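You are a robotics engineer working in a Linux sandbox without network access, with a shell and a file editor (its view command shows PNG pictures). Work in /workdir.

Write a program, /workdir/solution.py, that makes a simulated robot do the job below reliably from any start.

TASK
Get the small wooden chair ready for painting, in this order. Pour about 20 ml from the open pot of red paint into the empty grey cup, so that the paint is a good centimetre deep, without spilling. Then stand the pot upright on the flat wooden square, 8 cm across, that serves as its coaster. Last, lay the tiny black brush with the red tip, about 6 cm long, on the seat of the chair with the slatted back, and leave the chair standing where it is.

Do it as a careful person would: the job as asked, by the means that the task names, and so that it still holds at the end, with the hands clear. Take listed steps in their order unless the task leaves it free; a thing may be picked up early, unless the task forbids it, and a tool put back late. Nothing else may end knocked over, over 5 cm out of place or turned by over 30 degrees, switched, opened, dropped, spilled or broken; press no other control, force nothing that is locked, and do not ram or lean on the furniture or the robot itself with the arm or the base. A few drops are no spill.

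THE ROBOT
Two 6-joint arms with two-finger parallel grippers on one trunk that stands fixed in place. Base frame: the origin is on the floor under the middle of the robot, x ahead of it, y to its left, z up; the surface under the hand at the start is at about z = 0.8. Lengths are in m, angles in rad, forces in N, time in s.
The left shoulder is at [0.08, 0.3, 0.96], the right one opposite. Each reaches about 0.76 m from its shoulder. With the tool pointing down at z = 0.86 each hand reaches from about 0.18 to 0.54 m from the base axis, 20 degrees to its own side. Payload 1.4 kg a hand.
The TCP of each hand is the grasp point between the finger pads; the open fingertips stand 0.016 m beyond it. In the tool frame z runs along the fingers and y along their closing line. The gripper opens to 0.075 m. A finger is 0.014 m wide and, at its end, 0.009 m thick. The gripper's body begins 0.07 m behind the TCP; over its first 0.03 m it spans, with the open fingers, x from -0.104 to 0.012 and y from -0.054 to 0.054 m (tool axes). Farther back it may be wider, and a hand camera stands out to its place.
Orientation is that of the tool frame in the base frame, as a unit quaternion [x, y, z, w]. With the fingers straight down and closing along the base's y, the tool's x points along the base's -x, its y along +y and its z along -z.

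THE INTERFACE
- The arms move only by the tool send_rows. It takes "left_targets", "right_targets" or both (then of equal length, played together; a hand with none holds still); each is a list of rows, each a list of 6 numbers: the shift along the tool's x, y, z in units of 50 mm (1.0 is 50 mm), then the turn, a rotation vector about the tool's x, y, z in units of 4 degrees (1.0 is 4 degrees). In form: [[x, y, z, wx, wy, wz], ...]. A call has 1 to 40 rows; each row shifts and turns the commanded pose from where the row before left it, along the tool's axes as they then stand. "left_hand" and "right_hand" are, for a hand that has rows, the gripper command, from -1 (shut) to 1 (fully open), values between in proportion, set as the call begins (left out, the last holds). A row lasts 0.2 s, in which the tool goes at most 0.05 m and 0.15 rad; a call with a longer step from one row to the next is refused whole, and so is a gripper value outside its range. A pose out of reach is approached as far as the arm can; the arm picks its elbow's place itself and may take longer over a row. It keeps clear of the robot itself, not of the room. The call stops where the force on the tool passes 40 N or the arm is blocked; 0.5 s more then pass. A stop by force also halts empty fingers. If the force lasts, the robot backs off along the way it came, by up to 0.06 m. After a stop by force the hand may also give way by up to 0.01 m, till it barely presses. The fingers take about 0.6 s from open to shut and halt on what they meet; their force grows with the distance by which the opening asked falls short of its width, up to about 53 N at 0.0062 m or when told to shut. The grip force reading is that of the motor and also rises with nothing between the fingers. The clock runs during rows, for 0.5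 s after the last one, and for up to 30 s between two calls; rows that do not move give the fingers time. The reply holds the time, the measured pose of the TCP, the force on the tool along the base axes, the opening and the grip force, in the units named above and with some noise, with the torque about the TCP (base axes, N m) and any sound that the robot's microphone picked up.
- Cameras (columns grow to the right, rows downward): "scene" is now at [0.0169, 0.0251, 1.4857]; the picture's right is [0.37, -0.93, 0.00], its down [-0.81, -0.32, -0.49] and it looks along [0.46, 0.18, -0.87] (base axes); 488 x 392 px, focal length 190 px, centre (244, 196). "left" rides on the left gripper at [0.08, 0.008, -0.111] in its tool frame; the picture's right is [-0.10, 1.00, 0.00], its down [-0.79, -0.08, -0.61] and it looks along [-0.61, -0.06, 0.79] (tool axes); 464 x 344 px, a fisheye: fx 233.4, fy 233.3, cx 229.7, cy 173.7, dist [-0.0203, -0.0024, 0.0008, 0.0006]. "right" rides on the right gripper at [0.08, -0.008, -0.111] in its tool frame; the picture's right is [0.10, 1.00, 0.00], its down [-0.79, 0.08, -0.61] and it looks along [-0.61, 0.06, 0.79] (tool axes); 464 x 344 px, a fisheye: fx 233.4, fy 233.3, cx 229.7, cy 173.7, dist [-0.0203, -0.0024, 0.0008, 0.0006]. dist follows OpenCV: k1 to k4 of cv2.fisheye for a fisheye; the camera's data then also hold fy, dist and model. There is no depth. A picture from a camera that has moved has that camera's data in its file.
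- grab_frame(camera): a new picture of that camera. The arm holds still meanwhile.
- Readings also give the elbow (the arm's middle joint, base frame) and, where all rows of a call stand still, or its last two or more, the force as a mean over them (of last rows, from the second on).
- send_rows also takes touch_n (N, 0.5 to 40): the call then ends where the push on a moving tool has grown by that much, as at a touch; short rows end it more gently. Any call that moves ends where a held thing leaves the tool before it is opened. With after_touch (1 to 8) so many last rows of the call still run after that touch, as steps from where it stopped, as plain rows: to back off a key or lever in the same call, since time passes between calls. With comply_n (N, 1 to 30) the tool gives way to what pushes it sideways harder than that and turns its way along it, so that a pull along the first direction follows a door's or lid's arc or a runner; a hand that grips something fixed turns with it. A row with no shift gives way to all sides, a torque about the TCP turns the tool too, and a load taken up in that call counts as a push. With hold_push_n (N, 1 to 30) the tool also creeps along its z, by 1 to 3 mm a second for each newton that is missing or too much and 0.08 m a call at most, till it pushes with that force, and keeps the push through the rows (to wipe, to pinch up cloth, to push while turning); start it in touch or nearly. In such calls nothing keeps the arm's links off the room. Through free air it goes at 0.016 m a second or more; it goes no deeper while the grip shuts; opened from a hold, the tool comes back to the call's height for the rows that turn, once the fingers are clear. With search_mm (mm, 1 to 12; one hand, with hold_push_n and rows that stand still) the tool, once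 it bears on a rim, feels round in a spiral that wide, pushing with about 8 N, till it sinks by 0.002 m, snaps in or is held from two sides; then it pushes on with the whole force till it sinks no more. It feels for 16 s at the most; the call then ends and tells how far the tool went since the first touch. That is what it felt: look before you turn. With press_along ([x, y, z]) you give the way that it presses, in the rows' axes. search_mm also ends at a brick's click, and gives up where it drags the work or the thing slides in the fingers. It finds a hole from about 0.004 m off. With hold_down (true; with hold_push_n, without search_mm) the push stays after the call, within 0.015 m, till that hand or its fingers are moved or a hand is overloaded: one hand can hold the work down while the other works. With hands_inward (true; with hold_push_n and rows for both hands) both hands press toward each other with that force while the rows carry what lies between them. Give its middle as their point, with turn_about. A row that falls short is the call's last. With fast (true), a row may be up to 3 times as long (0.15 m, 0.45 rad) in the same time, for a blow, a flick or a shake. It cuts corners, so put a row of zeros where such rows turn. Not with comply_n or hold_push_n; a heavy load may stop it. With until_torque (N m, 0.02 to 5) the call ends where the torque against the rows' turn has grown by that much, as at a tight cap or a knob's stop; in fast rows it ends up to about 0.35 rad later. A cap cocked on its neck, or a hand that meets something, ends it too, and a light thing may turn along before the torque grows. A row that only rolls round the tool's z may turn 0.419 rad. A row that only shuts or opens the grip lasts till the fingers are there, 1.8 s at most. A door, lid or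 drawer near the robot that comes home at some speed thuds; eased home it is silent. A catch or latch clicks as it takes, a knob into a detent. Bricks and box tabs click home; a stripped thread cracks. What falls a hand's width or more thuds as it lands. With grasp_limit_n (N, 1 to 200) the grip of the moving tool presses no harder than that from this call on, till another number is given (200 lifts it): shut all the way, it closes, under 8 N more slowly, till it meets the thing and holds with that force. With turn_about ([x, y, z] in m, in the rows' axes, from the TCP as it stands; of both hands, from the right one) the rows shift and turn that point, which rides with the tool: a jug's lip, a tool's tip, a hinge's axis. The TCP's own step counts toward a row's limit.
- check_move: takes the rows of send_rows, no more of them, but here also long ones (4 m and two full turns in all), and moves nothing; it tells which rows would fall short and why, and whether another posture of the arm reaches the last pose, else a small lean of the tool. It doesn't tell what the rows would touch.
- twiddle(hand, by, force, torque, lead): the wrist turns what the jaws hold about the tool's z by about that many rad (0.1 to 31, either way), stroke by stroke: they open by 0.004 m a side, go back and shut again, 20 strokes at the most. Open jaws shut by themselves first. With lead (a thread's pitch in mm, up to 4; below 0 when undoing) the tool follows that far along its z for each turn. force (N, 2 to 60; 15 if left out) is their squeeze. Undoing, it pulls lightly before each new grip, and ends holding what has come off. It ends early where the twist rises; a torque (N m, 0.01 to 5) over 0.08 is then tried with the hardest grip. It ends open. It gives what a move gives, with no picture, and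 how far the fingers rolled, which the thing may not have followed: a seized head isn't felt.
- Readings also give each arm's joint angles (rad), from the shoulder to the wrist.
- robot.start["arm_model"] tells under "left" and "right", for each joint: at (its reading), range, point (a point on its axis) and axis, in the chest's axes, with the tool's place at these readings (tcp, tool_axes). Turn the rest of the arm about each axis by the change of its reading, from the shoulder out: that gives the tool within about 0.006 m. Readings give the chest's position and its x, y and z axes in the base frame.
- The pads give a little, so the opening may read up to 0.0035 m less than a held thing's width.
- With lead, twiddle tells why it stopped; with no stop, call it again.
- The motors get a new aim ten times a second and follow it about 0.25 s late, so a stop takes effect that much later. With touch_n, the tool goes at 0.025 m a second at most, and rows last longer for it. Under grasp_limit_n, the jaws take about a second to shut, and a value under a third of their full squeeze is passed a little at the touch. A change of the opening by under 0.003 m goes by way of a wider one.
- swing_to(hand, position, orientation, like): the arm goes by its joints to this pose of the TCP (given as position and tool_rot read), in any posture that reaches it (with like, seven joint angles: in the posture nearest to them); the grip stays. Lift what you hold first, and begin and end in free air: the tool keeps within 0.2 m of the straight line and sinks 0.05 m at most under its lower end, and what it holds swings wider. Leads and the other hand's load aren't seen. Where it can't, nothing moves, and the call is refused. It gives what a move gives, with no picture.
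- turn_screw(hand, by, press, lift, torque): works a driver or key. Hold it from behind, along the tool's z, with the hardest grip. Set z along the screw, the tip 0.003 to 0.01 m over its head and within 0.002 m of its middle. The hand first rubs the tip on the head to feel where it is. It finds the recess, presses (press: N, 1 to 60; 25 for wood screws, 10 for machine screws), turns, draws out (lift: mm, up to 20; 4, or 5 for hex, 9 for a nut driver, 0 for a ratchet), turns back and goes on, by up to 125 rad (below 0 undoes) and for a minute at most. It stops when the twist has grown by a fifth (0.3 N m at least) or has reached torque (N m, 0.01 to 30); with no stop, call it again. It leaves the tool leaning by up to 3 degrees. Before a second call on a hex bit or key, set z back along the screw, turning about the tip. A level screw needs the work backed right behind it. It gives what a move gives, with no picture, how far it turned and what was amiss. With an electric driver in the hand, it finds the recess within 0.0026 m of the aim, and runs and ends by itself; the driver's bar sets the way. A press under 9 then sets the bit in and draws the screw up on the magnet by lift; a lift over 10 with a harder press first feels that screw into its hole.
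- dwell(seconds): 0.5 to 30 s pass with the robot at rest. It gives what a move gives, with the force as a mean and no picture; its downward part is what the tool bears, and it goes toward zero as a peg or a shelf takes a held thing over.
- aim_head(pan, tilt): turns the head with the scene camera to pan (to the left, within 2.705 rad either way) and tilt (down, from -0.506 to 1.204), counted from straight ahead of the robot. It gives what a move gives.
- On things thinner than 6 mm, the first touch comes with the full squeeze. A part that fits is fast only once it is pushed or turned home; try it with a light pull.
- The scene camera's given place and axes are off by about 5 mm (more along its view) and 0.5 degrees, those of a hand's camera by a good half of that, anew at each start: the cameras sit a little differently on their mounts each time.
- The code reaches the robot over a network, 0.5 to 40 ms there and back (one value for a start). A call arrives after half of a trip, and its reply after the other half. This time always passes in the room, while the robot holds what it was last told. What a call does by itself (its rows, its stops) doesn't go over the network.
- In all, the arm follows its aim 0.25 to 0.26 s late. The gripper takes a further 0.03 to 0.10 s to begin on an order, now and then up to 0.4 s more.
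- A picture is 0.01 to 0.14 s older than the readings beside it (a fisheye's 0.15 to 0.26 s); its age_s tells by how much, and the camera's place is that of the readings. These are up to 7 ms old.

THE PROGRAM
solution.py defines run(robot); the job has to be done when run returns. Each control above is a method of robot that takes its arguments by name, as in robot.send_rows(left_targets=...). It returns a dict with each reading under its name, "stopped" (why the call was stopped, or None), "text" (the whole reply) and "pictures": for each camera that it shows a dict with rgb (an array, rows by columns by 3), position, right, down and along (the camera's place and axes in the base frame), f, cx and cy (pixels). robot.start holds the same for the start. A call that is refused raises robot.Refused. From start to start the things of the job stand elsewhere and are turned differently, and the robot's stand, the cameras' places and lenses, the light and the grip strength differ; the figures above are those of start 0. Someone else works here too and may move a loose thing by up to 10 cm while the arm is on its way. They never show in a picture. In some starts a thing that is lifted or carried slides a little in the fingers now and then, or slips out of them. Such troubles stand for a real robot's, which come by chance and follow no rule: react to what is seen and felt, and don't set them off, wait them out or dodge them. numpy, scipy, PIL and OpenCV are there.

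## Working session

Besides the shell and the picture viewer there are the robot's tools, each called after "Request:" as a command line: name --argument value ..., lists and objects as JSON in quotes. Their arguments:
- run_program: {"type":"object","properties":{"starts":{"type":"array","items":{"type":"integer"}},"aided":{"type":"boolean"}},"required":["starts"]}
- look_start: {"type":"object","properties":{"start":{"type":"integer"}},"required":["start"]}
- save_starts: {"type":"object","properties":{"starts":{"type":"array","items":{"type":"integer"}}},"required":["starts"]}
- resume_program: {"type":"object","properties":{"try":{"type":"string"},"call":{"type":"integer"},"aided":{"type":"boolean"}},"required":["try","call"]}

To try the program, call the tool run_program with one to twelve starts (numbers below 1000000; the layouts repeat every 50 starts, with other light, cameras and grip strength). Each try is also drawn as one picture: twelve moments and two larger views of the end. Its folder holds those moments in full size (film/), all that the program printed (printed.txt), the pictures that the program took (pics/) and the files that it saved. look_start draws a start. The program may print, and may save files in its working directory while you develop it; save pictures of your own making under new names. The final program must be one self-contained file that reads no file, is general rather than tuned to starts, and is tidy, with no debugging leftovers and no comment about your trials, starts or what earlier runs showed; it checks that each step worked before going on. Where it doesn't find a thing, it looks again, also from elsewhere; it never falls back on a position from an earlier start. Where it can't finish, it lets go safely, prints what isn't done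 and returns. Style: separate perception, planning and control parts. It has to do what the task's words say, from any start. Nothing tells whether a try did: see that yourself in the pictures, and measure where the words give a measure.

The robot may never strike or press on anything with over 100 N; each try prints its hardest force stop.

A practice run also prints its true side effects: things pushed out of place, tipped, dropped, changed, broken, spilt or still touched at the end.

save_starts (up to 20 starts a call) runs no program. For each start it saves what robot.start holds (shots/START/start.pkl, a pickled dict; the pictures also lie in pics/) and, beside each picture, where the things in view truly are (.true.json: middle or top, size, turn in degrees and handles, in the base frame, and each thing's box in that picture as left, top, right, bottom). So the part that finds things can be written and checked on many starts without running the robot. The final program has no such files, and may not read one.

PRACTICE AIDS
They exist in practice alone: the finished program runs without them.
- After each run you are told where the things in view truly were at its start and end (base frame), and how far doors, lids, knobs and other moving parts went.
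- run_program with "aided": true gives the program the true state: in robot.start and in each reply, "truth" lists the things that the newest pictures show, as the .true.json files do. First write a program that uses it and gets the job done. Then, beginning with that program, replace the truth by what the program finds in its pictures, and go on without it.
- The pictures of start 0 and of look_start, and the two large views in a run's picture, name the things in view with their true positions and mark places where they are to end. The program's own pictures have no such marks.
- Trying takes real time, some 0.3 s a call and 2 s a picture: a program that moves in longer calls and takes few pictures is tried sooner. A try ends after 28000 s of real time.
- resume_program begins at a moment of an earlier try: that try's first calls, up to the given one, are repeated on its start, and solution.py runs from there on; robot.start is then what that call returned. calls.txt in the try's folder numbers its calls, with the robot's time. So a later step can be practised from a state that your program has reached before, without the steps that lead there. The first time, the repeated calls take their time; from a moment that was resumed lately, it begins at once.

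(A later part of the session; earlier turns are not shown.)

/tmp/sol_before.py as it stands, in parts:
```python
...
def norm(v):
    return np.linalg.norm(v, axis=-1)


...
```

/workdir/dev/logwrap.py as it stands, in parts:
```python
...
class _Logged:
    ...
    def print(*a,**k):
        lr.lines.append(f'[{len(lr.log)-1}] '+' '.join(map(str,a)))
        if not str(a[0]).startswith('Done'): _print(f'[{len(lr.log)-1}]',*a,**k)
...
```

```bash
cd /workdir; python -m dev.sum 028; grep -n "scene\|coaster" runs/028_start34/notes.txt | cut -c1-170; for s in 31 35; do sed -n '/Done: standing/,$p' runs/028_start$s/notes.txt | cut -c1-150; done
```

```text
== 028_start31 [10] pot right p5 l0 | [41] depth 52.1 12.7 12.8 | [56] depth 60.1 21.1 22.4 | [60] pot right p5 l0 stop [0.5,-0.21,0.8] | [74] touch [0.7,1.,3.] | [82] pot right p36 l0 | [108] touch [3.7,-1.2,-2.1] | [115] on coaster [-2.1,-1.,5.9] | [116] brush left p20 l0 | [146] touch [-1.1,0.6,0.1] | [153] on seat [4.1,5.,66.3] | cpu 40
== 028_start32 [10] pot right p15 l0 | [41] depth 52.6 12.9 12.5 | [56] depth 59.8 20.8 22. | [60] pot right p11 l1 stop [0.44,-0.03,0.8] | [71] touch [0.9,0.6,9.7] | [79] pot right p44 l0 | [82] sight cup NONE w74.7 | [105] touch [3.3,-0.1,-2.3] | [112] on coaster [0.8,3.6,7.1] | [113] brush left p30 l0 | [139] touch [2.,0.5,4.6] | [147] on seat [11.4,-2.5,70.9] | cpu 38
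== 028_start33 [10] pot left p5 l0 | [41] depth 52.9 13.7 14.3 | [56] depth 59.6 20. 19.9 | [60] pot left p5 l0 stop [0.38,0.18,0.8] | [73] touch [1.5,-0.4,7.2] | [81] pot right p36 l0 | [108] touch [6.4,1.2,1.4] | [115] on coaster [3.6,4.8,9.6] | [116] brush left p10 l0 | [150] touch [1.1,0.,-4.1] | [157] on seat [7.3,-0.6,67.] | cpu 44
== 028_start34 [10] pot right p25 l0 stop [0.41,-0.15,0.8] | [36] touch [2.4,-1.4,7.8] | [44] pot right p5 l0 | [75] depth 52.4 12.8 12.5 | [90] depth 59.5 19.7 19.4 | [94] pot right p5 l-0 | [110] touch [0.3,-0.3,-0.2] | [117] on coaster [0.6,-3.1,8.7] | [118] brush left p10 l0 | [145] touch [0.3,0.4,2.4] | [152] on seat [5.7,0.6,68.8] | cpu 54
== 028_start35 [10] pot left p5 l0 | [42] depth 52.1 12.9 13.4 | [57] depth 59.7 20.1 20.2 | [61] pot left p5 l-0 stop [0.35,0.,0.8] | [74] touch [-0.7,-0.1,3.5] | [82] pot right p15 l0 | [107] touch [1.4,1.,0.6] | [114] on coaster [0.9,-1.,9.4] | [115] brush left p0 l0 | [145] touch [-0.8,-0.5,1.4] | [152] on seat [5.1,1.3,72.7] | cpu 53
== 028_start36 [10] pot left p44 l0 stop [0.41,0.,0.8] | [13] sight cup NONE w74.6 | [39] touch [2.8,-2.,-3.7] | [47] pot left p5 l0 | [79] depth 53.3 13.2 11.8 | [94] depth 60.7 20.3 19.1 | [98] pot left p5 l-1 stop [0.41,0.36,0.8] | [112] touch [-0.7,-0.3,-0.1] | [120] pot left p56 l0 | [146] touch [2.9,-1.,1.1] | [153] on coaster [2.,-0.4,9.5] | [154] brush left p30 l0 | [173] sight cup NONE w3.5 | [184] touch [2.1,0.3,0.8] | [191] on seat [5.7,-6.2,68.4] | cpu 56
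== 028_start37 [10] pot left p25 l0 | [41] depth 52.5 12.5 11.5 | [56] depth 60.4 20.6 20.3 | [60] pot left p25 l0 stop [0.47,0.,0.8] | [76] touch [1.7,-1.2,-3.8] | [84] pot right p36 l0 | [113] touch [3.1,1.6,-0.5] | [120] on coaster [-1.4,1.2,8.1] | [121] brush left p10 l0 | [146] touch [-0.4,0.7,3.1] | [153] on seat [8.8,-3.2,72.4] | cpu 51
3:[6] scene pot[527.,-60.,8.] cup[403.,-23.,-33.] coaster[513.,-213.,-29.] brush[379.,67.,-156.] chair[459.,228.,62.]
6:[10] scene pot[527.,-60.,8.] cup[403.,-23.,-33.] coaster[513.,-213.,-29.] brush[379.,67.,-156.] chair[459.,228.,63.]
22:[44] scene cup[403.,-23.,-33.] brush[379.,67.,-156.] chair[459.,228.,63.] pot[424.,-149.,-48.] coaster[500.,-271.,-31.]
80:[93] scene cup[396.,-23.,-33.] brush[379.,67.,-156.] chair[459.,228.,63.] coaster[500.,-271.,-31.]
81:[94] scene cup[396.,-23.,-33.] brush[379.,67.,-156.] chair[459.,228.,63.] coaster[500.,-271.,-31.]
86:[96] sight coaster 0.76 vis 0.89 d[-1.4,-8.1,2.7] r[-0.2,-0.,2.6] w45.5
90:[98] sight coaster 0.87 vis 0.71 d[-0.7,-0.6,0.2] r[0.,-0.2,-0.] w45.5
92:[100] sight coaster 0.80 vis 0.63 d[-0.2,0.6,-1.7] r[-0.2,0.1,-0.2] w45.5
96:[115] sight coaster 0.79 vis 0.71 d[0.9,-0.1,0.9] r[0.4,-0.4,-0.2] w75.1
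98:[117] on coaster [0.6,-3.1,8.7]
99:[117] Done: standing the pot on its coaster.
100:[118] scene cup[396.,-23.,-33.] brush[379.,67.,-156.] chair[459.,228.,63.] coaster[500.,-271.,-31.] pot[500.,-275.,72.]
[115] Done: standing the pot on its coaster.
[116] scene cup[560.,-78.,-39.] coaster[617.,-209.,-12.] brush[495.,6.,177.] chair[454.,230.,49.] pot[616.,-212.,6.]
[116] fetch brush left pitch 20 lean 0 stop None
[117] plan 0.8
[117] travel 45. 4. 78.1 48.2 92.
[119] sight brush 0.95 vis 1.00 d[-5.6,-22.9,4.6] r[0.,-1.,3.5] w24.4
[119] sight cup 0.74 vis 0.89 d[-6.8,-4.1,12.2] r[-3.2,-2.,-0.1] w24.4
[119] plan 0.8
[119] travel 45. 4. 87.9 41.3 41.3
[121] sight brush 0.86 vis 1.00 d[-3.3,3.6,0.5] r[0.,-0.4,-0.2] w24.4
[123] sight brush 0.79 vis 1.00 d[-0.1,4.6,1.] r[-0.,-0.4,0.5] w24.4
[134] plan 0.5
[134] travel 45. 4. 46.5 45.1 74.2
[136] sight chair 0.60 vis 0.90 d[0.4,-5.6,6.1] r[-0.3,-4.2,-1.1] w3.6
[136] plan 0.5
[136] travel 45. 4. 64.9 39.7 39.7
[138] sight chair 0.62 vis 0.81 d[-4.6,-1.2,-2.8] r[-1.3,0.3,0.3] w3.6
[140] sight chair 0.61 vis 0.70 d[-1.3,1.2,0.5] r[-1.,0.2,0.1] w3.6
[146] touch [-1.1,0.6,0.1]
[147] eased [-1.6,0.4,1.3]
[150] sight brush 0.95 vis 1.00 d[0.1,0.3,-1.1] r[0.5,0.2,0.4] w17.5
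[151] sight chair 0.58 vis 0.65 d[7.3,3.5,3.2] r[0.1,-0.5,-0.3] w17.5
[152] travel 45. 4. 78.7 78.7 84.3
[153] on seat [4.1,5.,66.3]
[153] Done: laying the brush on the chair.
cpu 40
[114] Done: standing the pot on its coaster.
[115] scene cup[533.,138.,-13.] coaster[482.,-118.,-80.] brush[365.,145.,91.] chair[485.,274.,129.] pot[483.,-121.,18.]
[115] fetch brush left pitch 0 lean 0 stop None
[116] plan 1.
[116] travel 45. 4. 78. 66.4 96.5
[118] sight brush 0.98 vis 1.00 d[5.5,-15.,0.6] r[-0.1,-0.,1.5] w24.1
[118] sight cup 0.73 vis 1.00 d[3.9,-7.9,-3.3] r[-0.5,0.3,-0.] w24.1
[118] sight chair 0.54 vis 0.21 d[3.1,-3.6,-0.1] r[-0.7,-0.1,0.2] w24.1
[118] plan 1.
[118] travel 45. 4. 95.8 42.5 42.5
[120] sight brush 0.97 vis 1.00 d[0.4,1.4,-1.5] r[0.1,0.,-0.1] w24.1
[122] sight brush 0.96 vis 1.00 d[-0.1,1.9,1.5] r[-0.2,-0.,0.1] w24.1
[133] plan 0.5
[133] travel 45. 4. 47.9 46.5 88.4
[136] sight chair 0.58 vis 1.00 d[13.1,-8.8,5.5] r[-0.2,-1.8,0.3] w3.4
[136] sight cup 0.67 vis 0.73 d[-6.2,7.8,5.3] r[-0.4,-1.,-0.] w3.4
[136] plan 0.5
[136] travel 45. 4. 88.4 33. 33.
[138] sight chair 0.52 vis 0.97 d[-1.7,-1.1,-1.8] r[-0.1,-0.3,-0.4] w3.4
[140] sight chair 0.54 vis 0.94 d[-1.3,0.7,-0.2] r[0.,0.2,-0.3] w3.4
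[145] touch [-0.8,-0.5,1.4]
[146] eased [-1.2,-0.6,2.1]
[149] sight brush 0.67 vis 1.00 d[0.3,-2.4,2.5] r[0.4,-0.1,-5.4] w17.2
[150] sight chair 0.54 vis 0.95 d[-3.4,3.1,1.1] r[-0.1,0.,0.1] w17.2
[151] travel 45. 4. 70.5 70.5 87.4
[152] on seat [5.1,1.3,72.7]
[152] Done: laying the brush on the chair.
cpu 53
```

View /workdir/runs/028_start34/film.png

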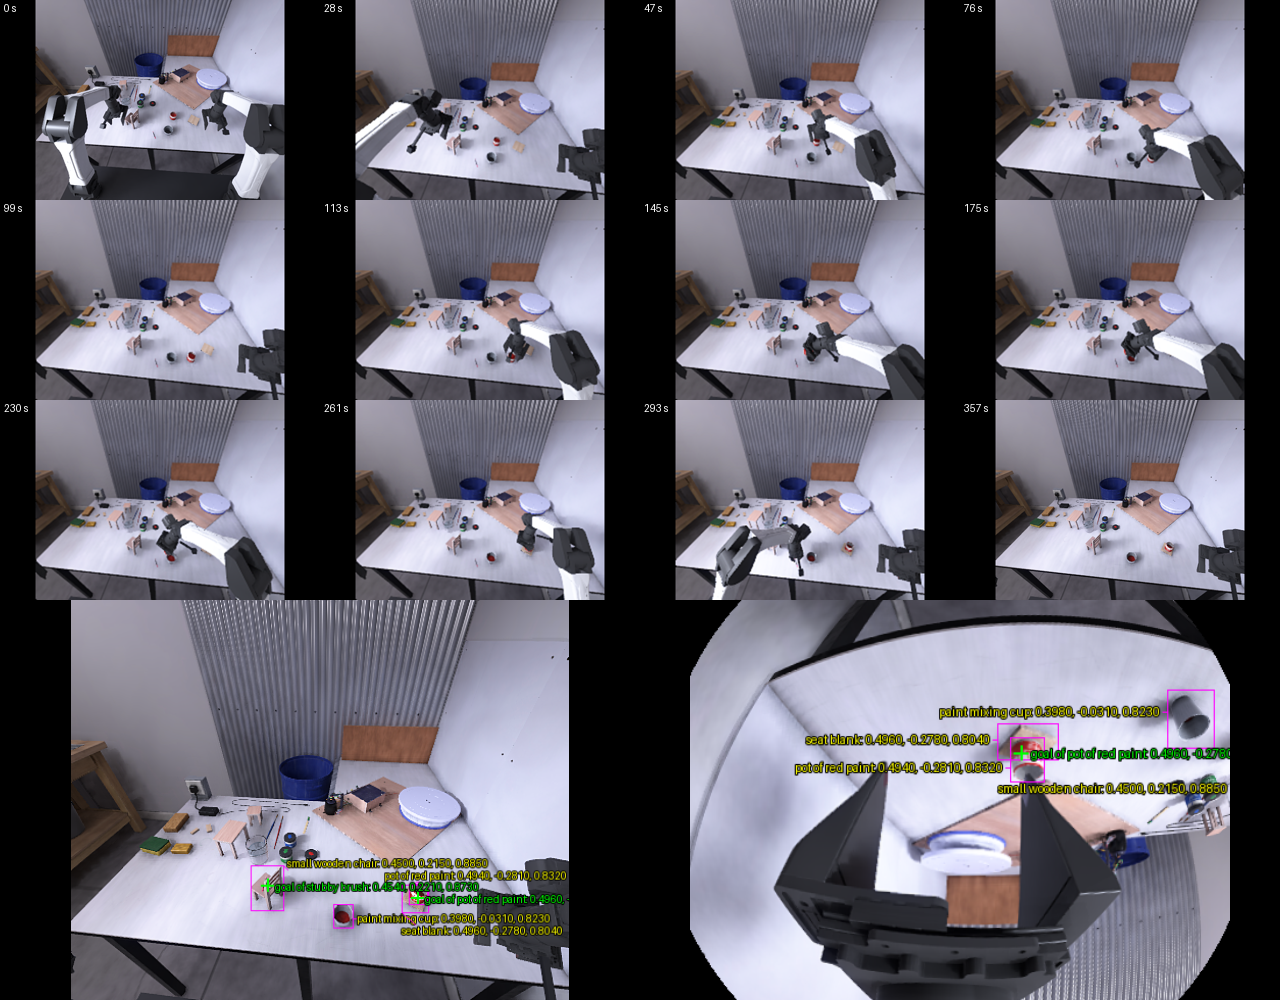

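Request:
run_program --starts '[201,204,209,210,213,214,215,218,219,226]'

```text
start 201: the program ran to its end; ended at 440 s after 188 calls; force stops 0; side effects: none; picture: runs/029_start201/film.png
truly, at the start (base frame, m): pot of red paint middle [0.571, -0.218, 0.823], turned -3.0 degrees; paint mixing cup middle [0.466, 0.088, 0.823], turned -106.0 degrees; seat blank middle [0.636, -0.124, 0.804], turned 45.0 degrees; stubby brush middle [0.61, 0.081, 0.802], turned 15.0 degrees; small wooden chair middle [0.579, 0.17, 0.885], turned 34.0 degrees; rinsing glass middle [0.715, 0.305, 0.846], turned 180.0 degrees; lid of the green paint middle [0.72, 0.195, 0.845], turned 180.0 degrees; pot of green paint middle [0.72, 0.195, 0.823], turned 180.0 degrees; model table middle [0.76, 0.425, 0.85], turned 172.0 degrees; lid of the red paint middle [0.75, 0.1, 0.806], turned -180.0 degrees; lid of the blue paint middle [0.8, 0.195, 0.845], turned 180.0 degrees; pot of blue paint middle [0.8, 0.195, 0.823], turned 180.0 degrees
truly, at the end (base frame, m): pot of red paint middle [0.631, -0.12, 0.832], turned 47.0 degrees; paint mixing cup middle [0.466, 0.088, 0.823], turned -106.0 degrees; seat blank middle [0.638, -0.123, 0.804], turned 45.0 degrees; stubby brush middle [0.562, 0.193, 0.873], turned 3.0 degrees; small wooden chair middle [0.579, 0.17, 0.885], turned 33.0 degrees
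truly, parts that move: teach arm fore link turns from 0 (shut) to 100 (open) degrees: 0 at the start, 0 to 0 on the way, 0 at the end; teach arm upper link turns from 0 (shut) to 60 (open) degrees: -0 at the start, -0 to -0 on the way, -0 at the end; teach arm swivel turns from 0 (shut) to -45 (open) degrees: -0 at the start, -0 to -0 on the way, -0 at the end; teach arm hand turns from 0 (shut) to 110 (open) degrees: 0 at the start, 0 to 0 on the way, 0 at the end

start 204: the program ran to its end; ended at 382 s after 155 calls; force stops 0; side effects: none; picture: runs/029_start204/film.png
truly, at the start (base frame, m): pot of red paint middle [0.533, -0.147, 0.823], turned -164.0 degrees; paint mixing cup middle [0.443, 0.012, 0.823], turned 1.0 degrees; seat blank middle [0.687, -0.023, 0.804], turned -39.0 degrees; stubby brush middle [0.475, 0.167, 0.802], turned -126.0 degrees; small wooden chair middle [0.565, 0.254, 0.885], turned -73.0 degrees; rinsing glass middle [0.665, 0.355, 0.846], turned 180.0 degrees; lid of the green paint middle [0.67, 0.245, 0.845], turned 180.0 degrees; pot of green paint middle [0.67, 0.245, 0.823], turned 180.0 degrees; lid of the red paint middle [0.7, 0.15, 0.806], turned -180.0 degrees; model table middle [0.71, 0.475, 0.85], turned 172.0 degrees; lid of the blue paint middle [0.75, 0.245, 0.845], turned 180.0 degrees; pot of blue paint middle [0.75, 0.245, 0.823], turned 180.0 degrees
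truly, at the end (base frame, m): pot of red paint middle [0.68, -0.02, 0.832], turned 91.0 degrees; paint mixing cup middle [0.443, 0.012, 0.823], turned 1.0 degrees; seat blank middle [0.692, -0.021, 0.804], turned -39.0 degrees; stubby brush middle [0.584, 0.259, 0.873], turned 129.0 degrees; small wooden chair middle [0.566, 0.254, 0.885], turned -72.0 degrees
truly, parts that move: teach arm fore link turns from 0 (shut) to 100 (open) degrees: 0 at the start, 0 to 0 on the way, 0 at the end; teach arm hand turns from 0 (shut) to 110 (open) degrees: 0 at the start, 0 to 0 on the way, 0 at the end; teach arm upper link turns from 0 (shut) to 60 (open) degrees: -0 at the start, -0 to -0 on the way, -0 at the end; teach arm swivel turns from 0 (shut) to -45 (open) degrees: -0 at the start, -0 to -0 on the way, -0 at the end

start 209: the program ran to its end; ended at 364 s after 156 calls; force stops 0; side effects: none; picture: runs/029_start209/film.png
truly, at the start (base frame, m): pot of red paint middle [0.495, -0.195, 0.823], turned 8.0 degrees; paint mixing cup middle [0.394, 0.037, 0.823], turned 65.0 degrees; seat blank middle [0.636, -0.061, 0.804], turned 171.0 degrees; stubby brush middle [0.577, 0.118, 0.802], turned -135.0 degrees; small wooden chair middle [0.426, 0.195, 0.885], turned -118.0 degrees; rinsing glass middle [0.665, 0.305, 0.846], turned 180.0 degrees; lid of the green paint middle [0.67, 0.195, 0.845], turned 180.0 degrees; pot of green paint middle [0.67, 0.195, 0.823], turned 180.0 degrees; model table middle [0.71, 0.425, 0.85], turned 172.0 degrees; lid of the blue paint middle [0.75, 0.195, 0.845], turned 180.0 degrees; pot of blue paint middle [0.75, 0.195, 0.823], turned 180.0 degrees; lid of the red paint middle [0.7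, 0.1, 0.806], turned -180.0 degrees; red art brush middle [0.825, 0.265, 0.805], turned 3.0 degrees; blue art brush middle [0.83, 0.305, 0.805], turned -3.0 degrees; beeswax block middle [0.675, 0.64, 0.811], turned -85.0 degrees; model stool middle [0.88, 0.39, 0.837], turned -168.0 degrees
truly, at the end (base frame, m): pot of red paint middle [0.643, -0.058, 0.832], turned -27.0 degrees; paint mixing cup middle [0.394, 0.037, 0.823], turned 65.0 degrees; seat blank middle [0.639, -0.06, 0.804], turned 171.0 degrees; stubby brush middle [0.444, 0.185, 0.873], turned -122.0 degrees; small wooden chair middle [0.426, 0.195, 0.885], turned -118.0 degrees
truly, parts that move: teach arm fore link turns from 0 (shut) to 100 (open) degrees: 0 at the start, 0 to 0 on the way, 0 at the end; teach arm hand turns from 0 (shut) to 110 (open) degrees: 0 at the start, 0 to 0 on the way, 0 at the end; teach arm upper link turns from 0 (shut) to 60 (open) degrees: -0 at the start, -0 to -0 on the way, -0 at the end; teach arm swivel turns from 0 (shut) to -45 (open) degrees: -0 at the start, -0 to -0 on the way, -0 at the end

start 210: the program ran to its end; ended at 470 s after 216 calls; force stops 0; side effects: none; picture: runs/029_start210/film.png
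truly, at the start (base frame, m): pot of red paint middle [0.453, -0.169, 0.823], turned 44.0 degrees; paint mixing cup middle [0.601, 0.014, 0.823], turned 120.0 degrees; seat blank middle [0.575, -0.281, 0.804], turned -126.0 degrees; stubby brush middle [0.482, 0.133, 0.802], turned -117.0 degrees; small wooden chair middle [0.43, 0.326, 0.885], turned -32.0 degrees; rinsing glass middle [0.665, 0.305, 0.846], turned 180.0 degrees; lid of the green paint middle [0.67, 0.195, 0.845], turned 180.0 degrees; pot of green paint middle [0.67, 0.195, 0.823], turned 180.0 degrees; model table middle [0.71, 0.425, 0.85], turned 172.0 degrees; lid of the blue paint middle [0.75, 0.195, 0.845], turned 180.0 degrees; pot of blue paint middle [0.75, 0.195, 0.823], turned 180.0 degrees; lid of the red paint middle [0.7, 0.1, 0.806], turned -180.0 degrees; red art brush middle [0.825, 0.265, 0.805], turned 3.0 degrees; blue art brush middle [0.83, 0.305, 0.805], turned -3.0 degrees; beeswax block middle [0.675, 0.64, 0.811], turned -85.0 degrees; model stool middle [0.88, 0.39, 0.837], turned -168.0 degrees
truly, at the end (base frame, m): pot of red paint middle [0.572, -0.279, 0.832], turned -20.0 degrees; paint mixing cup middle [0.601, 0.014, 0.823], turned 120.0 degrees; seat blank middle [0.575, -0.281, 0.804], turned -126.0 degrees; stubby brush middle [0.436, 0.342, 0.873], turned -64.0 degrees; small wooden chair middle [0.43, 0.326, 0.885], turned -32.0 degrees
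truly, parts that move: teach arm upper link turns from 0 (shut) to 60 (open) degrees: -0 at the start, -0 to -0 on the way, -0 at the end; teach arm fore link turns from 0 (shut) to 100 (open) degrees: 0 at the start, 0 to 0 on the way, 0 at the end; teach arm hand turns from 0 (shut) to 110 (open) degrees: 0 at the start, 0 to 0 on the way, 0 at the end
[142] Trying again: the pot slid in the fingers and has been put back.

start 213: the program ran to its end; ended at 331 s after 118 calls; force stops 0; side effects: none; picture: runs/029_start213/film.png
truly, at the start (base frame, m): pot of red paint middle [0.453, -0.091, 0.823], turned -33.0 degrees; paint mixing cup middle [0.576, -0.003, 0.823], turned -65.0 degrees; seat blank middle [0.567, -0.215, 0.804], turned 6.0 degrees; stubby brush middle [0.428, 0.171, 0.802], turned 172.0 degrees; small wooden chair middle [0.509, 0.312, 0.885], turned 89.0 degrees; rinsing glass middle [0.715, 0.305, 0.846], turned 180.0 degrees; lid of the green paint middle [0.72, 0.195, 0.845], turned 180.0 degrees; pot of green paint middle [0.72, 0.195, 0.823], turned 180.0 degrees; model table middle [0.76, 0.425, 0.85], turned 172.0 degrees; lid of the red paint middle [0.75, 0.1, 0.806], turned -180.0 degrees; lid of the blue paint middle [0.8, 0.195, 0.845], turned 180.0 degrees; pot of blue paint middle [0.8, 0.195, 0.823], turned 180.0 degrees
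truly, at the end (base frame, m): pot of red paint middle [0.578, -0.215, 0.832], turned -125.0 degrees; paint mixing cup middle [0.576, -0.003, 0.823], turned -65.0 degrees; seat blank middle [0.567, -0.215, 0.804], turned 6.0 degrees; stubby brush middle [0.499, 0.312, 0.873], turned -87.0 degrees; small wooden chair middle [0.509, 0.312, 0.885], turned 89.0 degrees
truly, parts that move: teach arm fore link turns from 0 (shut) to 100 (open) degrees: 0 at the start, 0 to 0 on the way, 0 at the end; teach arm hand turns from 0 (shut) to 110 (open) degrees: 0 at the start, 0 to 0 on the way, 0 at the end; teach arm upper link turns from 0 (shut) to 60 (open) degrees: -0 at the start, -0 to -0 on the way, -0 at the end; teach arm swivel turns from 0 (shut) to -45 (open) degrees: -0 at the start, -0 to -0 on the way, -0 at the end

start 214: the program ran to its end; ended at 488 s after 225 calls; force stops 0; side effects: none; picture: runs/029_start214/film.png
truly, at the start (base frame, m): pot of red paint middle [0.495, -0.119, 0.823], turned 135.0 degrees; paint mixing cup middle [0.639, 0.091, 0.823], turned 57.0 degrees; seat blank middle [0.686, -0.279, 0.804], turned 140.0 degrees; stubby brush middle [0.518, 0.136, 0.802], turned 106.0 degrees; small wooden chair middle [0.629, 0.213, 0.885], turned 10.0 degrees; rinsing glass middle [0.715, 0.355, 0.846], turned 180.0 degrees; lid of the green paint middle [0.72, 0.245, 0.845], turned 180.0 degrees; pot of green paint middle [0.72, 0.245, 0.823], turned 180.0 degrees; lid of the red paint middle [0.75, 0.15, 0.806], turned -180.0 degrees; model table middle [0.76, 0.475, 0.85], turned 172.0 degrees; lid of the blue paint middle [0.8, 0.245, 0.845], turned 180.0 degrees; pot of blue paint middle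 [0.8, 0.245, 0.823], turned 180.0 degrees
truly, at the end (base frame, m): pot of red paint middle [0.687, -0.279, 0.832], turned 119.0 degrees; paint mixing cup middle [0.639, 0.091, 0.823], turned 57.0 degrees; seat blank middle [0.686, -0.279, 0.804], turned 139.0 degrees; stubby brush middle [0.635, 0.228, 0.873], turned 159.0 degrees; small wooden chair middle [0.63, 0.213, 0.885], turned 10.0 degrees
truly, parts that move: teach arm fore link turns from 0 (shut) to 100 (open) degrees: 0 at the start, 0 to 0 on the way, 0 at the end; teach arm upper link turns from 0 (shut) to 60 (open) degrees: -0 at the start, -0 to -0 on the way, -0 at the end; teach arm hand turns from 0 (shut) to 110 (open) degrees: 0 at the start, 0 to 0 on the way, 0 at the end; turntable plate turns from 0 (shut) to 90 (open) degrees: 0 at the start, 0 to 0 on the way, 0 at the end
[57] Trying again: the cup is not where it was expected.

start 215: the program ran to its end; ended at 394 s after 163 calls; force stops 0; side effects: none; picture: runs/029_start215/film.png
truly, at the start (base frame, m): pot of red paint middle [0.513, -0.057, 0.823], turned -37.0 degrees; paint mixing cup middle [0.48, 0.037, 0.823], turned 89.0 degrees; seat blank middle [0.725, 0.008, 0.804], turned -33.0 degrees; stubby brush middle [0.531, 0.184, 0.802], turned -91.0 degrees; small wooden chair middle [0.538, 0.43, 0.885], turned 137.0 degrees; lid of the green paint middle [0.72, 0.295, 0.845], turned 180.0 degrees; pot of green paint middle [0.72, 0.295, 0.823], turned 180.0 degrees; rinsing glass middle [0.715, 0.405, 0.846], turned 180.0 degrees; lid of the red paint middle [0.75, 0.2, 0.806], turned -180.0 degrees; lid of the blue paint middle [0.8, 0.295, 0.845], turned 180.0 degrees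; pot of blue paint middle [0.8, 0.295, 0.823], turned 180.0 degrees; model table middle [0.76, 0.525, 0.85], turned 172.0 degrees
truly, at the end (base frame, m): pot of red paint middle [0.732, 0.002, 0.832], turned 111.0 degrees; paint mixing cup middle [0.48, 0.037, 0.823], turned 89.0 degrees; seat blank middle [0.729, 0.006, 0.804], turned -33.0 degrees; stubby brush middle [0.522, 0.416, 0.873], turned 107.0 degrees; small wooden chair middle [0.537, 0.43, 0.885], turned 137.0 degrees
truly, parts that move: teach arm fore link turns from 0 (shut) to 100 (open) degrees: 0 at the start, 0 to 0 on the way, 0 at the end; teach arm hand turns from 0 (shut) to 110 (open) degrees: 0 at the start, 0 to 0 on the way, 0 at the end; teach arm upper link turns from 0 (shut) to 60 (open) degrees: -0 at the start, -0 to -0 on the way, -0 at the end; teach arm swivel turns from 0 (shut) to -45 (open) degrees: -0 at the start, -0 to -0 on the way, -0 at the end
[21] Trying again: the right arm stopped: stopped in row 12 (right hand): the held thing left the tool; the commanded pose is now the measured one.

start 218: the program ran to its end; ended at 418 s after 189 calls; force stops 0; side effects: none; picture: runs/029_start218/film.png
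truly, at the start (base frame, m): pot of red paint middle [0.568, -0.108, 0.823], turned -56.0 degrees; paint mixing cup middle [0.55, 0.128, 0.823], turned -81.0 degrees; seat blank middle [0.638, -0.21, 0.804], turned 0.0 degrees; stubby brush middle [0.412, 0.008, 0.802], turned -38.0 degrees; small wooden chair middle [0.527, 0.285, 0.885], turned 84.0 degrees; rinsing glass middle [0.715, 0.305, 0.846], turned 180.0 degrees; lid of the green paint middle [0.72, 0.195, 0.845], turned 180.0 degrees; pot of green paint middle [0.72, 0.195, 0.823], turned 180.0 degrees; model table middle [0.76, 0.425, 0.85], turned 172.0 degrees; lid of the red paint middle [0.75, 0.1, 0.806], turned -180.0 degrees; lid of the blue paint middle [0.8, 0.195, 0.845], turned 180.0 degrees; pot of blue paint middle [0.8, 0.195, 0.823], turned 180.0 degrees
truly, at the end (base frame, m): pot of red paint middle [0.644, -0.208, 0.832], turned -6.0 degrees; paint mixing cup middle [0.55, 0.128, 0.823], turned -81.0 degrees; seat blank middle [0.638, -0.21, 0.804], turned 0.0 degrees; stubby brush middle [0.515, 0.285, 0.873], turned 64.0 degrees; small wooden chair middle [0.527, 0.285, 0.885], turned 84.0 degrees
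truly, parts that move: teach arm hand turns from 0 (shut) to 110 (open) degrees: 0 at the start, 0 to 0 on the way, 0 at the end; teach arm fore link turns from 0 (shut) to 100 (open) degrees: 0 at the start, 0 to 0 on the way, 0 at the end; teach arm upper link turns from 0 (shut) to 60 (open) degrees: -0 at the start, -0 to -0 on the way, -0 at the end

start 219: the program ran to its end; ended at 382 s after 159 calls; force stops 0; side effects: none; picture: runs/029_start219/film.png
truly, at the start (base frame, m): pot of red paint middle [0.546, -0.081, 0.823], turned 70.0 degrees; paint mixing cup middle [0.477, 0.004, 0.823], turned -25.0 degrees; seat blank middle [0.532, -0.293, 0.804], turned -114.0 degrees; stubby brush middle [0.302, 0.18, 0.802], turned 80.0 degrees; small wooden chair middle [0.401, 0.22, 0.885], turned -127.0 degrees; rinsing glass middle [0.615, 0.305, 0.846], turned 180.0 degrees; lid of the green paint middle [0.62, 0.195, 0.845], turned 180.0 degrees; pot of green paint middle [0.62, 0.195, 0.823], turned 180.0 degrees; model table middle [0.66, 0.425, 0.85], turned 172.0 degrees; lid of the blue paint middle [0.7, 0.195, 0.845], turned 180.0 degrees; pot of blue paint middle [0.7, 0.195, 0.823], turned 180.0 degrees; lid of the red paint middle [0.65, 0.1, 0.806], turned -180.0 degrees; red art brush middle [0.775, 0.265, 0.805], turned 3.0 degrees; blue art brush middle [0.78, 0.305, 0.805], turned -3.0 degrees; model stool middle [0.83, 0.39, 0.837], turned -168.0 degrees; beeswax block middle [0.625, 0.64, 0.811], turned -85.0 degrees
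truly, at the end (base frame, m): pot of red paint middle [0.533, -0.291, 0.832], turned -8.0 degrees; paint mixing cup middle [0.477, 0.004, 0.823], turned -25.0 degrees; seat blank middle [0.532, -0.293, 0.804], turned -114.0 degrees; stubby brush middle [0.413, 0.206, 0.873], turned 83.0 degrees; small wooden chair middle [0.401, 0.22, 0.885], turned -127.0 degrees
truly, parts that move: teach arm fore link turns from 0 (shut) to 100 (open) degrees: 0 at the start, 0 to 0 on the way, 0 at the end; teach arm hand turns from 0 (shut) to 110 (open) degrees: 0 at the start, 0 to 0 on the way, 0 at the end; teach arm upper link turns from 0 (shut) to 60 (open) degrees: -0 at the start, -0 to -0 on the way, -0 at the end; teach arm swivel turns from 0 (shut) to -45 (open) degrees: -0 at the start, -0 to -0 on the way, -0 at the end

start 226: the program ran to its end; ended at 263 s after 110 calls; force stops 0; side effects: none; picture: runs/029_start226/film.png
truly, at the start (base frame, m): pot of red paint middle [0.477, -0.057, 0.823], turned -31.0 degrees; paint mixing cup middle [0.416, 0.075, 0.823], turned 12.0 degrees; seat blank middle [0.477, -0.179, 0.804], turned -39.0 degrees; stubby brush middle [0.381, 0.29, 0.802], turned 100.0 degrees; small wooden chair middle [0.449, 0.422, 0.885], turned 154.0 degrees; lid of the green paint middle [0.62, 0.295, 0.845], turned 180.0 degrees; pot of green paint middle [0.62, 0.295, 0.823], turned 180.0 degrees; rinsing glass middle [0.615, 0.405, 0.846], turned 180.0 degrees; lid of the red paint middle [0.65, 0.2, 0.806], turned -180.0 degrees; lid of the blue paint middle [0.7, 0.295, 0.845], turned 180.0 degrees; pot of blue paint middle [0.7, 0.295, 0.823], turned 180.0 degrees; model table middle [0.66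, 0.525, 0.85], turned 172.0 degrees; red art brush middle [0.775, 0.365, 0.805], turned 3.0 degrees; blue art brush middle [0.78, 0.405, 0.805], turned -3.0 degrees; stirring stick middle [0.83, 0.245, 0.802], turned -4.0 degrees
truly, at the end (base frame, m): pot of red paint middle [0.477, -0.183, 0.832], turned -97.0 degrees; paint mixing cup middle [0.416, 0.075, 0.823], turned 12.0 degrees; seat blank middle [0.477, -0.179, 0.804], turned -39.0 degrees; stubby brush middle [0.442, 0.403, 0.873], turned 123.0 degrees; small wooden chair middle [0.449, 0.422, 0.885], turned 154.0 degrees
truly, parts that move: teach arm fore link turns from 0 (shut) to 100 (open) degrees: 0 at the start, 0 to 0 on the way, 0 at the end; teach arm hand turns from 0 (shut) to 110 (open) degrees: 0 at the start, 0 to 0 on the way, 0 at the end
```

```bash
cd /workdir; python -m dev.sum 029 | cut -c1-560; sed -n '/\[4[0-9]\]/,/\[9[0-9]\]/p' runs/029_start214/notes.txt | cut -c1-150 | head -40;  sed -n '/Done: standing/,$p' runs/029_start201/notes.txt | cut -c1-150 | tail -16
```

```text
== 029_start201 [10] pot right p30 l0 stop [0.44,-0.03,0.8] | [37] touch [3.4,2.8,-0.6] | [45] pot left p5 l0 | [77] depth 52.7 13.1 12.7 | [92] depth 59.8 20.3 20.6 | [96] pot left p5 l-0 stop [0.44,0.21,0.8] | [108] touch [-0.6,0.3,5.6] | [116] pot right p50 l0 | [142] touch [3.3,0.2,-0.7] | [149] on coaster [1.8,1.8,7.6] | [150] brush left p40 l0 | [181] touch [1.5,-0.4,-0.3] | [188] on seat [16.7,-2.4,69.3] | cpu 57
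== 029_start204 [10] pot right p5 l0 | [41] depth 52.4 13.1 13.4 | [56] depth 59.8 20.4 20.9 | [60] pot right p5 l1 stop [0.38,-0.09,0.8] | [75] touch [0.4,-0.6,-1.6] | [83] pot right p44 l0 | [108] touch [3.8,0.6,-1.9] | [115] on coaster [-4.,-4.,7.6] | [116] brush left p40 l0 | [146] touch [1.6,-0.5,0.3] | [155] on seat [10.9,7.8,70.7] | cpu 65
== 029_start209 [10] pot right p5 l0 | [43] depth 52.4 12.8 12.7 | [58] depth 60. 20.3 20.2 | [62] pot right p5 l-0 stop [0.44,-0.06,0.8] | [77] touch [1.4,0.3,2.4] | [85] pot right p44 l0 | [111] touch [3.5,1.7,2.2] | [118] on coaster [2.6,1.1,10.] | [119] brush left p30 l0 | [138] sight cup NONE w3.5 | [149] touch [1.2,0.3,3.] | [156] on seat [12.6,1.6,70.1] | cpu 63
== 029_start210 [10] pot right p15 l0 stop [0.41,0.,0.8] | [36] touch [-0.5,0.5,2.3] | [44] pot left p10 l0 | [76] depth 52.1 12.5 12.3 | [92] depth 60. 20.2 20. | [96] pot left p9 l0 stop [0.41,0.09,0.8] | [110] touch [-0.4,0.3,0.2] | [118] pot right p36 l0 | [137] touch [3.5,4.,-0.4] | [142] Trying again: the pot slid in the fingers and has been put back. | [147] pot right p36 l0 | [172] touch [4.4,-0.1,-1.3] | [179] on coaster [2.1,2.6,6.7] | [180] brush left p10 l0 | [209] touch [-1.2,-0.2,4.] | [216] on seat [9.,3.3,72.2] | cpu 52
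== 029_start213 [10] pot right p10 l0 | [42] depth 52.6 13.3 13.6 | [58] depth 59.8 20.7 21.7 | [62] pot right p10 l-0 | [72] touch [4.8,0.6,5.5] | [81] on coaster [-1.3,-9.4,12.6] | [82] brush left p0 l0 | [111] touch [-0.6,-0.3,0.6] | [118] on seat [3.,1.6,72.2] | cpu 49
== 029_start214 [10] pot right p30 l0 stop [0.44,0.03,0.8] | [35] touch [1.8,2.1,3.6] | [43] pot left p10 l0 | [57] Trying again: the cup is not where it was expected. | [59] pot left p10 l-0 stop [0.44,0.24,0.8] | [72] touch [0.9,-0.7,3.9] | [80] pot left p20 l0 | [111] depth 52.8 13.2 13. | [126] depth 59.7 20.2 20.5 | [130] pot left p20 l-0 stop [0.47,0.03,0.8] | [146] touch [0.6,-0.9,8.2] | [154] pot right p44 l0 | [157] sight cup NONE w74.5 | [180] touch [5.,0.2,-0.3] | [187] on coaster [5.2,4.3,6.6] | [188] brush left p40 l0 | [191] sight chair NON
== 029_start215 [10] pot right p5 l0 | [21] Trying again: the right arm stopped: stopped in row 12 (right hand): the held thing left the tool; the commanded pose is now the measured one. | [25] pot right p5 l0 | [55] depth 52.4 13.3 13.8 | [70] depth 59. 19.9 20.7 | [74] pot right p5 l0 stop [0.44,-0.06,0.8] | [86] touch [0.8,-0.7,8.5] | [94] pot left p50 l0 | [120] touch [4.1,-2.7,0.9] | [127] on coaster [3.6,-2.1,10.7] | [128] brush left p0 l0 | [131] sight cup NONE w24.4 | [156] touch [-1.4,1.1,1.8] | [163] on seat [12.2,-1.4,69.5] | cpu 49
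== 029_start218 [10] pot right p36 l0 stop [0.44,0.12,0.8] | [37] touch [2.,1.4,2.1] | [45] pot left p5 l0 | [77] depth 51.7 13.2 15.1 | [92] depth 58.3 20. 22.3 | [96] pot left p5 l-0 stop [0.5,0.03,0.8] | [111] touch [0.6,-0.7,1.1] | [119] pot right p36 l0 | [146] touch [4.5,0.9,0.8] | [153] on coaster [3.8,1.8,10.3] | [154] brush left p10 l0 | [182] touch [0.9,0.8,4.2] | [189] on seat [2.2,2.8,71.1] | cpu 51
== 029_start219 [10] pot right p36 l0 stop [0.47,-0.12,0.8] | [43] touch [3.2,1.9,-12.3] | [51] pot right p5 l0 | [81] depth 52.5 13.1 13.3 | [96] depth 59.6 20.3 21. | [100] pot right p5 l-0 | [114] touch [-0.2,0.,5.4] | [121] on coaster [-0.7,0.6,12.9] | [122] brush left p10 l0 | [152] touch [-0.1,0.7,-0.] | [159] on seat [10.6,-3.3,68.5] | cpu 64
== 029_start226 [10] pot right p5 l0 | [39] depth 52.7 13.2 13. | [54] depth 59.7 20.1 20.3 | [58] pot right p5 l1 | [71] touch [0.2,0.1,-0.1] | [78] on coaster [1.9,-3.1,8.5] | [79] brush left p10 l0 | [103] touch [0.8,0.3,7.4] | [110] on seat [11.8,0.4,75.7] | cpu 42
[41] travel 45. 4. 112.7 112.7 114.
[43] scene cup[623.,100.,-11.] coaster[665.,-263.,-40.] brush[504.,146.,105.] chair[613.,230.,97.] pot[427.,41.,36.]
[43] fetch pot left pitch 10 lean 0 stop None
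[44] plan 1.
[44] travel 45. 4. 79.7 67. 67.
[46] sight pot 0.50 vis 1.00 d[19.9,-33.9,7.4] r[-1.6,-2.6,-0.] w75.1
[46] plan 1.
[46] travel 45. 4. 64.7 17.2 17.2
[48] sight pot 0.54 vis 1.00 d[-3.4,1.5,-3.4] r[-1.5,-0.9,-0.] w75.1
[50] sight pot 0.55 vis 1.00 d[-1.5,3.7,2.4] r[-0.5,-0.5,-0.] w75.1
[55] hold pot 0.53 vis 0.90 d[0.6,-1.3,0.5] r[0.3,-0.1,0.] w45.0
[55] plan 0.4
[55] travel 45. 4. 40.2 39.5 39.5
[57] hold pot 0.47 vis 0.89 d[-0.6,0.7,0.1] r[-0.1,-0.1,-0.1] w45.0
[57] sight cup 0.76 vis 1.00 d[32.6,-28.5,23.] r[-0.5,-3.5,-0.] w45.0
[57] Trying again: the cup is not where it was expected.
[59] scene coaster[665.,-263.,-40.] brush[504.,146.,105.] chair[613.,230.,97.] cup[660.,71.,0.]
[59] fetch pot left pitch 10 lean -0 stop [0.44,0.24,0.8]
[59] travel 45. 4. 61.4 53.4 53.4
[72] touch [0.9,-0.7,3.9]
[73] eased [0.9,-0.8,4.3]
[76] sight pot 0.46 vis 1.00 d[1.4,-0.5,-1.] r[-0.5,-3.3,0.] w74.7
[78] travel 45. 4. 125.2 105.6 105.6
[80] scene coaster[665.,-263.,-40.] brush[504.,146.,105.] chair[613.,230.,97.] cup[613.,48.,0.] pot[422.,252.,72.]
[80] fetch pot left pitch 20 lean 0 stop None
[81] plan 1.
[81] travel 45. 4. 80. 67. 67.
[83] sight pot 0.61 vis 1.00 d[27.2,-17.2,9.7] r[-0.5,-3.,0.] w74.7
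[83] plan 1.
[83] travel 45. 4. 65.2 19.8 19.8
[85] sight pot 0.62 vis 1.00 d[-5.9,-0.1,-1.3] r[0.,-1.1,0.] w74.7
[87] sight pot 0.62 vis 1.00 d[-3.5,0.1,0.7] r[-0.2,-0.,-0.] w74.7
[92] hold pot 0.57 vis 0.88 d[-1.1,-0.6,-0.2] r[0.,-0.1,0.] w45.2
[169] plan 0.6
[169] travel 45. 4. 14.2 14.2 68.7
[171] sight chair 0.49 vis 0.83 d[2.4,-7.,7.] r[-0.3,-0.6,2.3] w3.4
[171] sight cup 0.70 vis 0.86 d[-12.6,2.6,-2.6] r[-0.8,0.,-0.] w3.4
[171] plan 0.6
[171] travel 45. 4. 69.2 32.1 32.1
[173] sight chair 0.50 vis 0.66 d[-2.5,0.2,-0.7] r[-0.3,-1.1,0.3] w3.4
[175] sight chair 0.43 vis 0.58 d[-1.2,0.5,0.1] r[-0.3,-0.8,0.1] w3.4
[181] touch [1.5,-0.4,-0.3]
[182] eased [1.5,-0.1,0.8]
[185] sight brush 0.73 vis 1.00 d[-1.9,2.8,-0.4] r[-0.1,0.6,0.8] w17.4
[186] sight chair 0.48 vis 0.58 d[0.3,-2.8,0.3] r[0.,-0.,-0.3] w17.4
[187] travel 45. 4. 85.9 85.9 86.6
[188] on seat [16.7,-2.4,69.3]
[188] Done: laying the brush on the chair.
cpu 57
```

```bash
cd /workdir; head -22 runs/029_start214/notes.txt | cut -c1-150; sed -n '/\[92\]/,/\[102\]/p' runs/029_start214/notes.txt | cut -c1-150;  grep "scene\|sight c" runs/029_start214/notes.txt | tail -18 | cut -c1-150; cat > dev/y.py <<'E'
import glob,re,numpy as np
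A={}
for d in sorted(glob.glob('runs/02[0-9]*')):
    T=open(d+'/notes.txt').read().split('\n')
    for k,l in enumerate(T):
        m=re.match(r'\[(\d+)\] sight (\w+) [\d.]+ vis [\d.]+ d\[(.*?)\]',l)
        if m and any('plan' in x for x in T[k-3:k-1]) and ('travel' in T[k-1] or 'hold' in T[k-1] and 'travel' in T[k-2]) and not any('sight' in x and x.startswith(T[k-3][:5]) for x in T[k-6:k-2] if 'sight '+m[2] in x):
            v=np.array(eval('['+m[3]+']')); A.setdefault(d[5:],[]).append((round(np.linalg.norm(v)),m[2]))
print(sorted([(max(v),k) for k,v in A.items()])[-14:]); print(np.percentile([x[0] for v in A.values() for x in v],[50,90,97,99]))
E
python dev/y.py
```

```text
[1] travel 45. 4. 36.7 36.7 79.2
[3] travel 45. 4. 35.2 30.7 30.7
[6] scene pot[482.,-106.,-4.] cup[623.,100.,-11.] coaster[665.,-263.,-40.] brush[504.,146.,105.] chair[613.,230.,105.]
[6] travel 45. 4. 80.2 45.4 55.3
[9] travel 45. 4. 55. 45.1 79.2
[10] scene pot[482.,-106.,-4.] cup[623.,100.,-11.] coaster[665.,-263.,-40.] brush[504.,146.,105.] chair[613.,230.,97.]
[10] fetch pot right pitch 30 lean 0 stop [0.44,0.03,0.8]
[11] plan 1.
[11] travel 45. 4. 103.1 68.4 68.4
[13] sight pot 0.55 vis 1.00 d[19.5,-10.9,1.2] r[-1.5,-0.1,-0.] w74.8
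[13] plan 1.
[13] travel 45. 4. 68.6 19.6 19.6
[15] sight pot 0.55 vis 1.00 d[-0.4,-2.9,-0.4] r[-0.7,-0.1,0.] w74.8
[17] sight pot 0.52 vis 1.00 d[-1.2,1.9,0.2] r[-0.2,-0.3,0.] w74.8
[22] hold pot 0.52 vis 0.86 d[0.1,-1.5,0.9] r[0.1,0.2,-0.] w45.7
[22] travel 45. 4. 32.6 32.6 50.4
[35] touch [1.8,2.1,3.6]
[36] eased [3.1,2.9,4.2]
[39] sight pot 0.54 vis 1.00 d[1.5,0.9,0.2] r[-1.3,-0.8,-0.] w74.5
[41] travel 45. 4. 112.7 112.7 114.
[43] scene cup[623.,100.,-11.] coaster[665.,-263.,-40.] brush[504.,146.,105.] chair[613.,230.,97.] pot[427.,41.,36.]
[43] fetch pot left pitch 10 lean 0 stop None
[92] hold pot 0.57 vis 0.88 d[-1.1,-0.6,-0.2] r[0.,-0.1,0.] w45.2
[92] plan 0.3
[92] travel 45. 4. 39.2 39.2 59.9
[94] hold pot 0.53 vis 0.88 d[-0.2,0.1,-0.1] r[0.1,-0.1,0.] w45.2
[94] sight cup 0.69 vis 1.00 d[37.3,21.3,19.9] r[-0.7,-2.2,-0.] w45.2
[94] plan 0.3
[94] travel 45. 4. 83.6 29.4 29.4
[96] hold pot 0.57 vis 0.88 d[0.1,-0.,-0.1] r[0.,-0.1,0.] w45.2
[96] sight cup 0.70 vis 0.95 d[-8.,8.9,3.3] r[-1.3,-2.9,-0.] w45.2
[98] hold pot 0.56 vis 0.88 d[0.3,-0.4,-0.1] r[0.1,0.1,0.] w45.2
[98] sight cup 0.77 vis 0.81 d[-1.3,1.6,-1.4] r[-0.2,-0.6,0.] w45.2
[100] hold pot 0.59 vis 0.88 d[0.7,0.2,-0.2] r[0.1,0.2,0.] w45.2
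[100] sight cup 0.72 vis 0.85 d[-4.,-1.8,3.3] r[0.4,0.1,0.] w45.2
[100] tilt [37.4,37.3]
[102] hold pot 0.50 vis 0.88 d[0.1,0.1,0.4] r[0.1,-0.3,0.1] w45.2
[115] sight cup 0.67 vis 0.85 d[-4.2,-0.8,1.4] r[0.3,0.3,0.] w45.0
[124] sight cup 0.76 vis 0.86 d[4.7,1.4,-2.5] r[-0.2,-0.1,-0.] w45.0
[126] sight cup 0.77 vis 0.86 d[2.4,0.6,-1.5] r[-0.1,-0.1,-0.] w45.0
[129] scene coaster[665.,-263.,-40.] brush[504.,146.,105.] chair[613.,230.,97.] cup[613.,48.,0.]
[130] scene coaster[665.,-263.,-40.] brush[504.,146.,105.] chair[613.,230.,97.] cup[613.,48.,0.]
[154] scene coaster[665.,-263.,-40.] brush[504.,146.,105.] chair[613.,230.,97.] cup[613.,48.,0.] pot[457.,59.,-36.]
[157] sight cup NONE w74.5
[168] sight coaster 0.71 vis 0.79 d[19.4,-21.7,8.] r[-0.7,-0.6,2.1] w44.3
[170] sight coaster 0.79 vis 0.76 d[0.3,0.1,-3.1] r[-3.2,-0.6,-2.4] w44.3
[172] sight coaster 0.69 vis 0.76 d[0.,5.2,-1.1] r[-0.3,-0.1,-0.1] w44.3
[185] sight coaster 0.74 vis 0.76 d[0.1,-4.1,2.6] r[-0.4,-0.1,-0.7] w74.9
[188] scene coaster[665.,-263.,-40.] brush[504.,146.,105.] chair[613.,230.,97.] cup[613.,48.,0.] pot[668.,-264.,18.]
[191] sight chair NONE w23.9
[191] sight cup NONE w23.9
[208] sight chair 0.45 vis 0.63 d[33.4,-17.8,22.8] r[4.4,-3.6,0.9] w3.6
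[210] sight chair 0.43 vis 0.74 d[-7.2,-1.8,-3.9] r[-0.9,-0.6,0.9] w3.6
[212] sight chair 0.39 vis 0.59 d[-0.8,-0.7,-1.] r[-0.1,0.2,-0.1] w3.6
[223] sight chair 0.45 vis 0.58 d[2.3,2.9,3.3] r[0.,-0.1,-0.8] w17.6
[((26, 'cup'), '027_start26'), ((27, 'coaster'), '025_start58'), ((28, 'cup'), '024_start63'), ((28, 'pot'), '024_start114'), ((29, 'cup'), '022_start19'), ((30, 'cup'), '023_start50'), ((30, 'pot'), '023_start64'), ((33, 'chair'), '029_start210'), ((33, 'coaster'), '025_start66'), ((35, 'cup'), '022_start13'), ((40, 'cup'), '029_start213'), ((47, 'chair'), '025_start56'), ((49, 'cup'), '029_start214'), ((55, 'pot'), '025_start61')]
[13.   26.   34.65 48.1 ]
```

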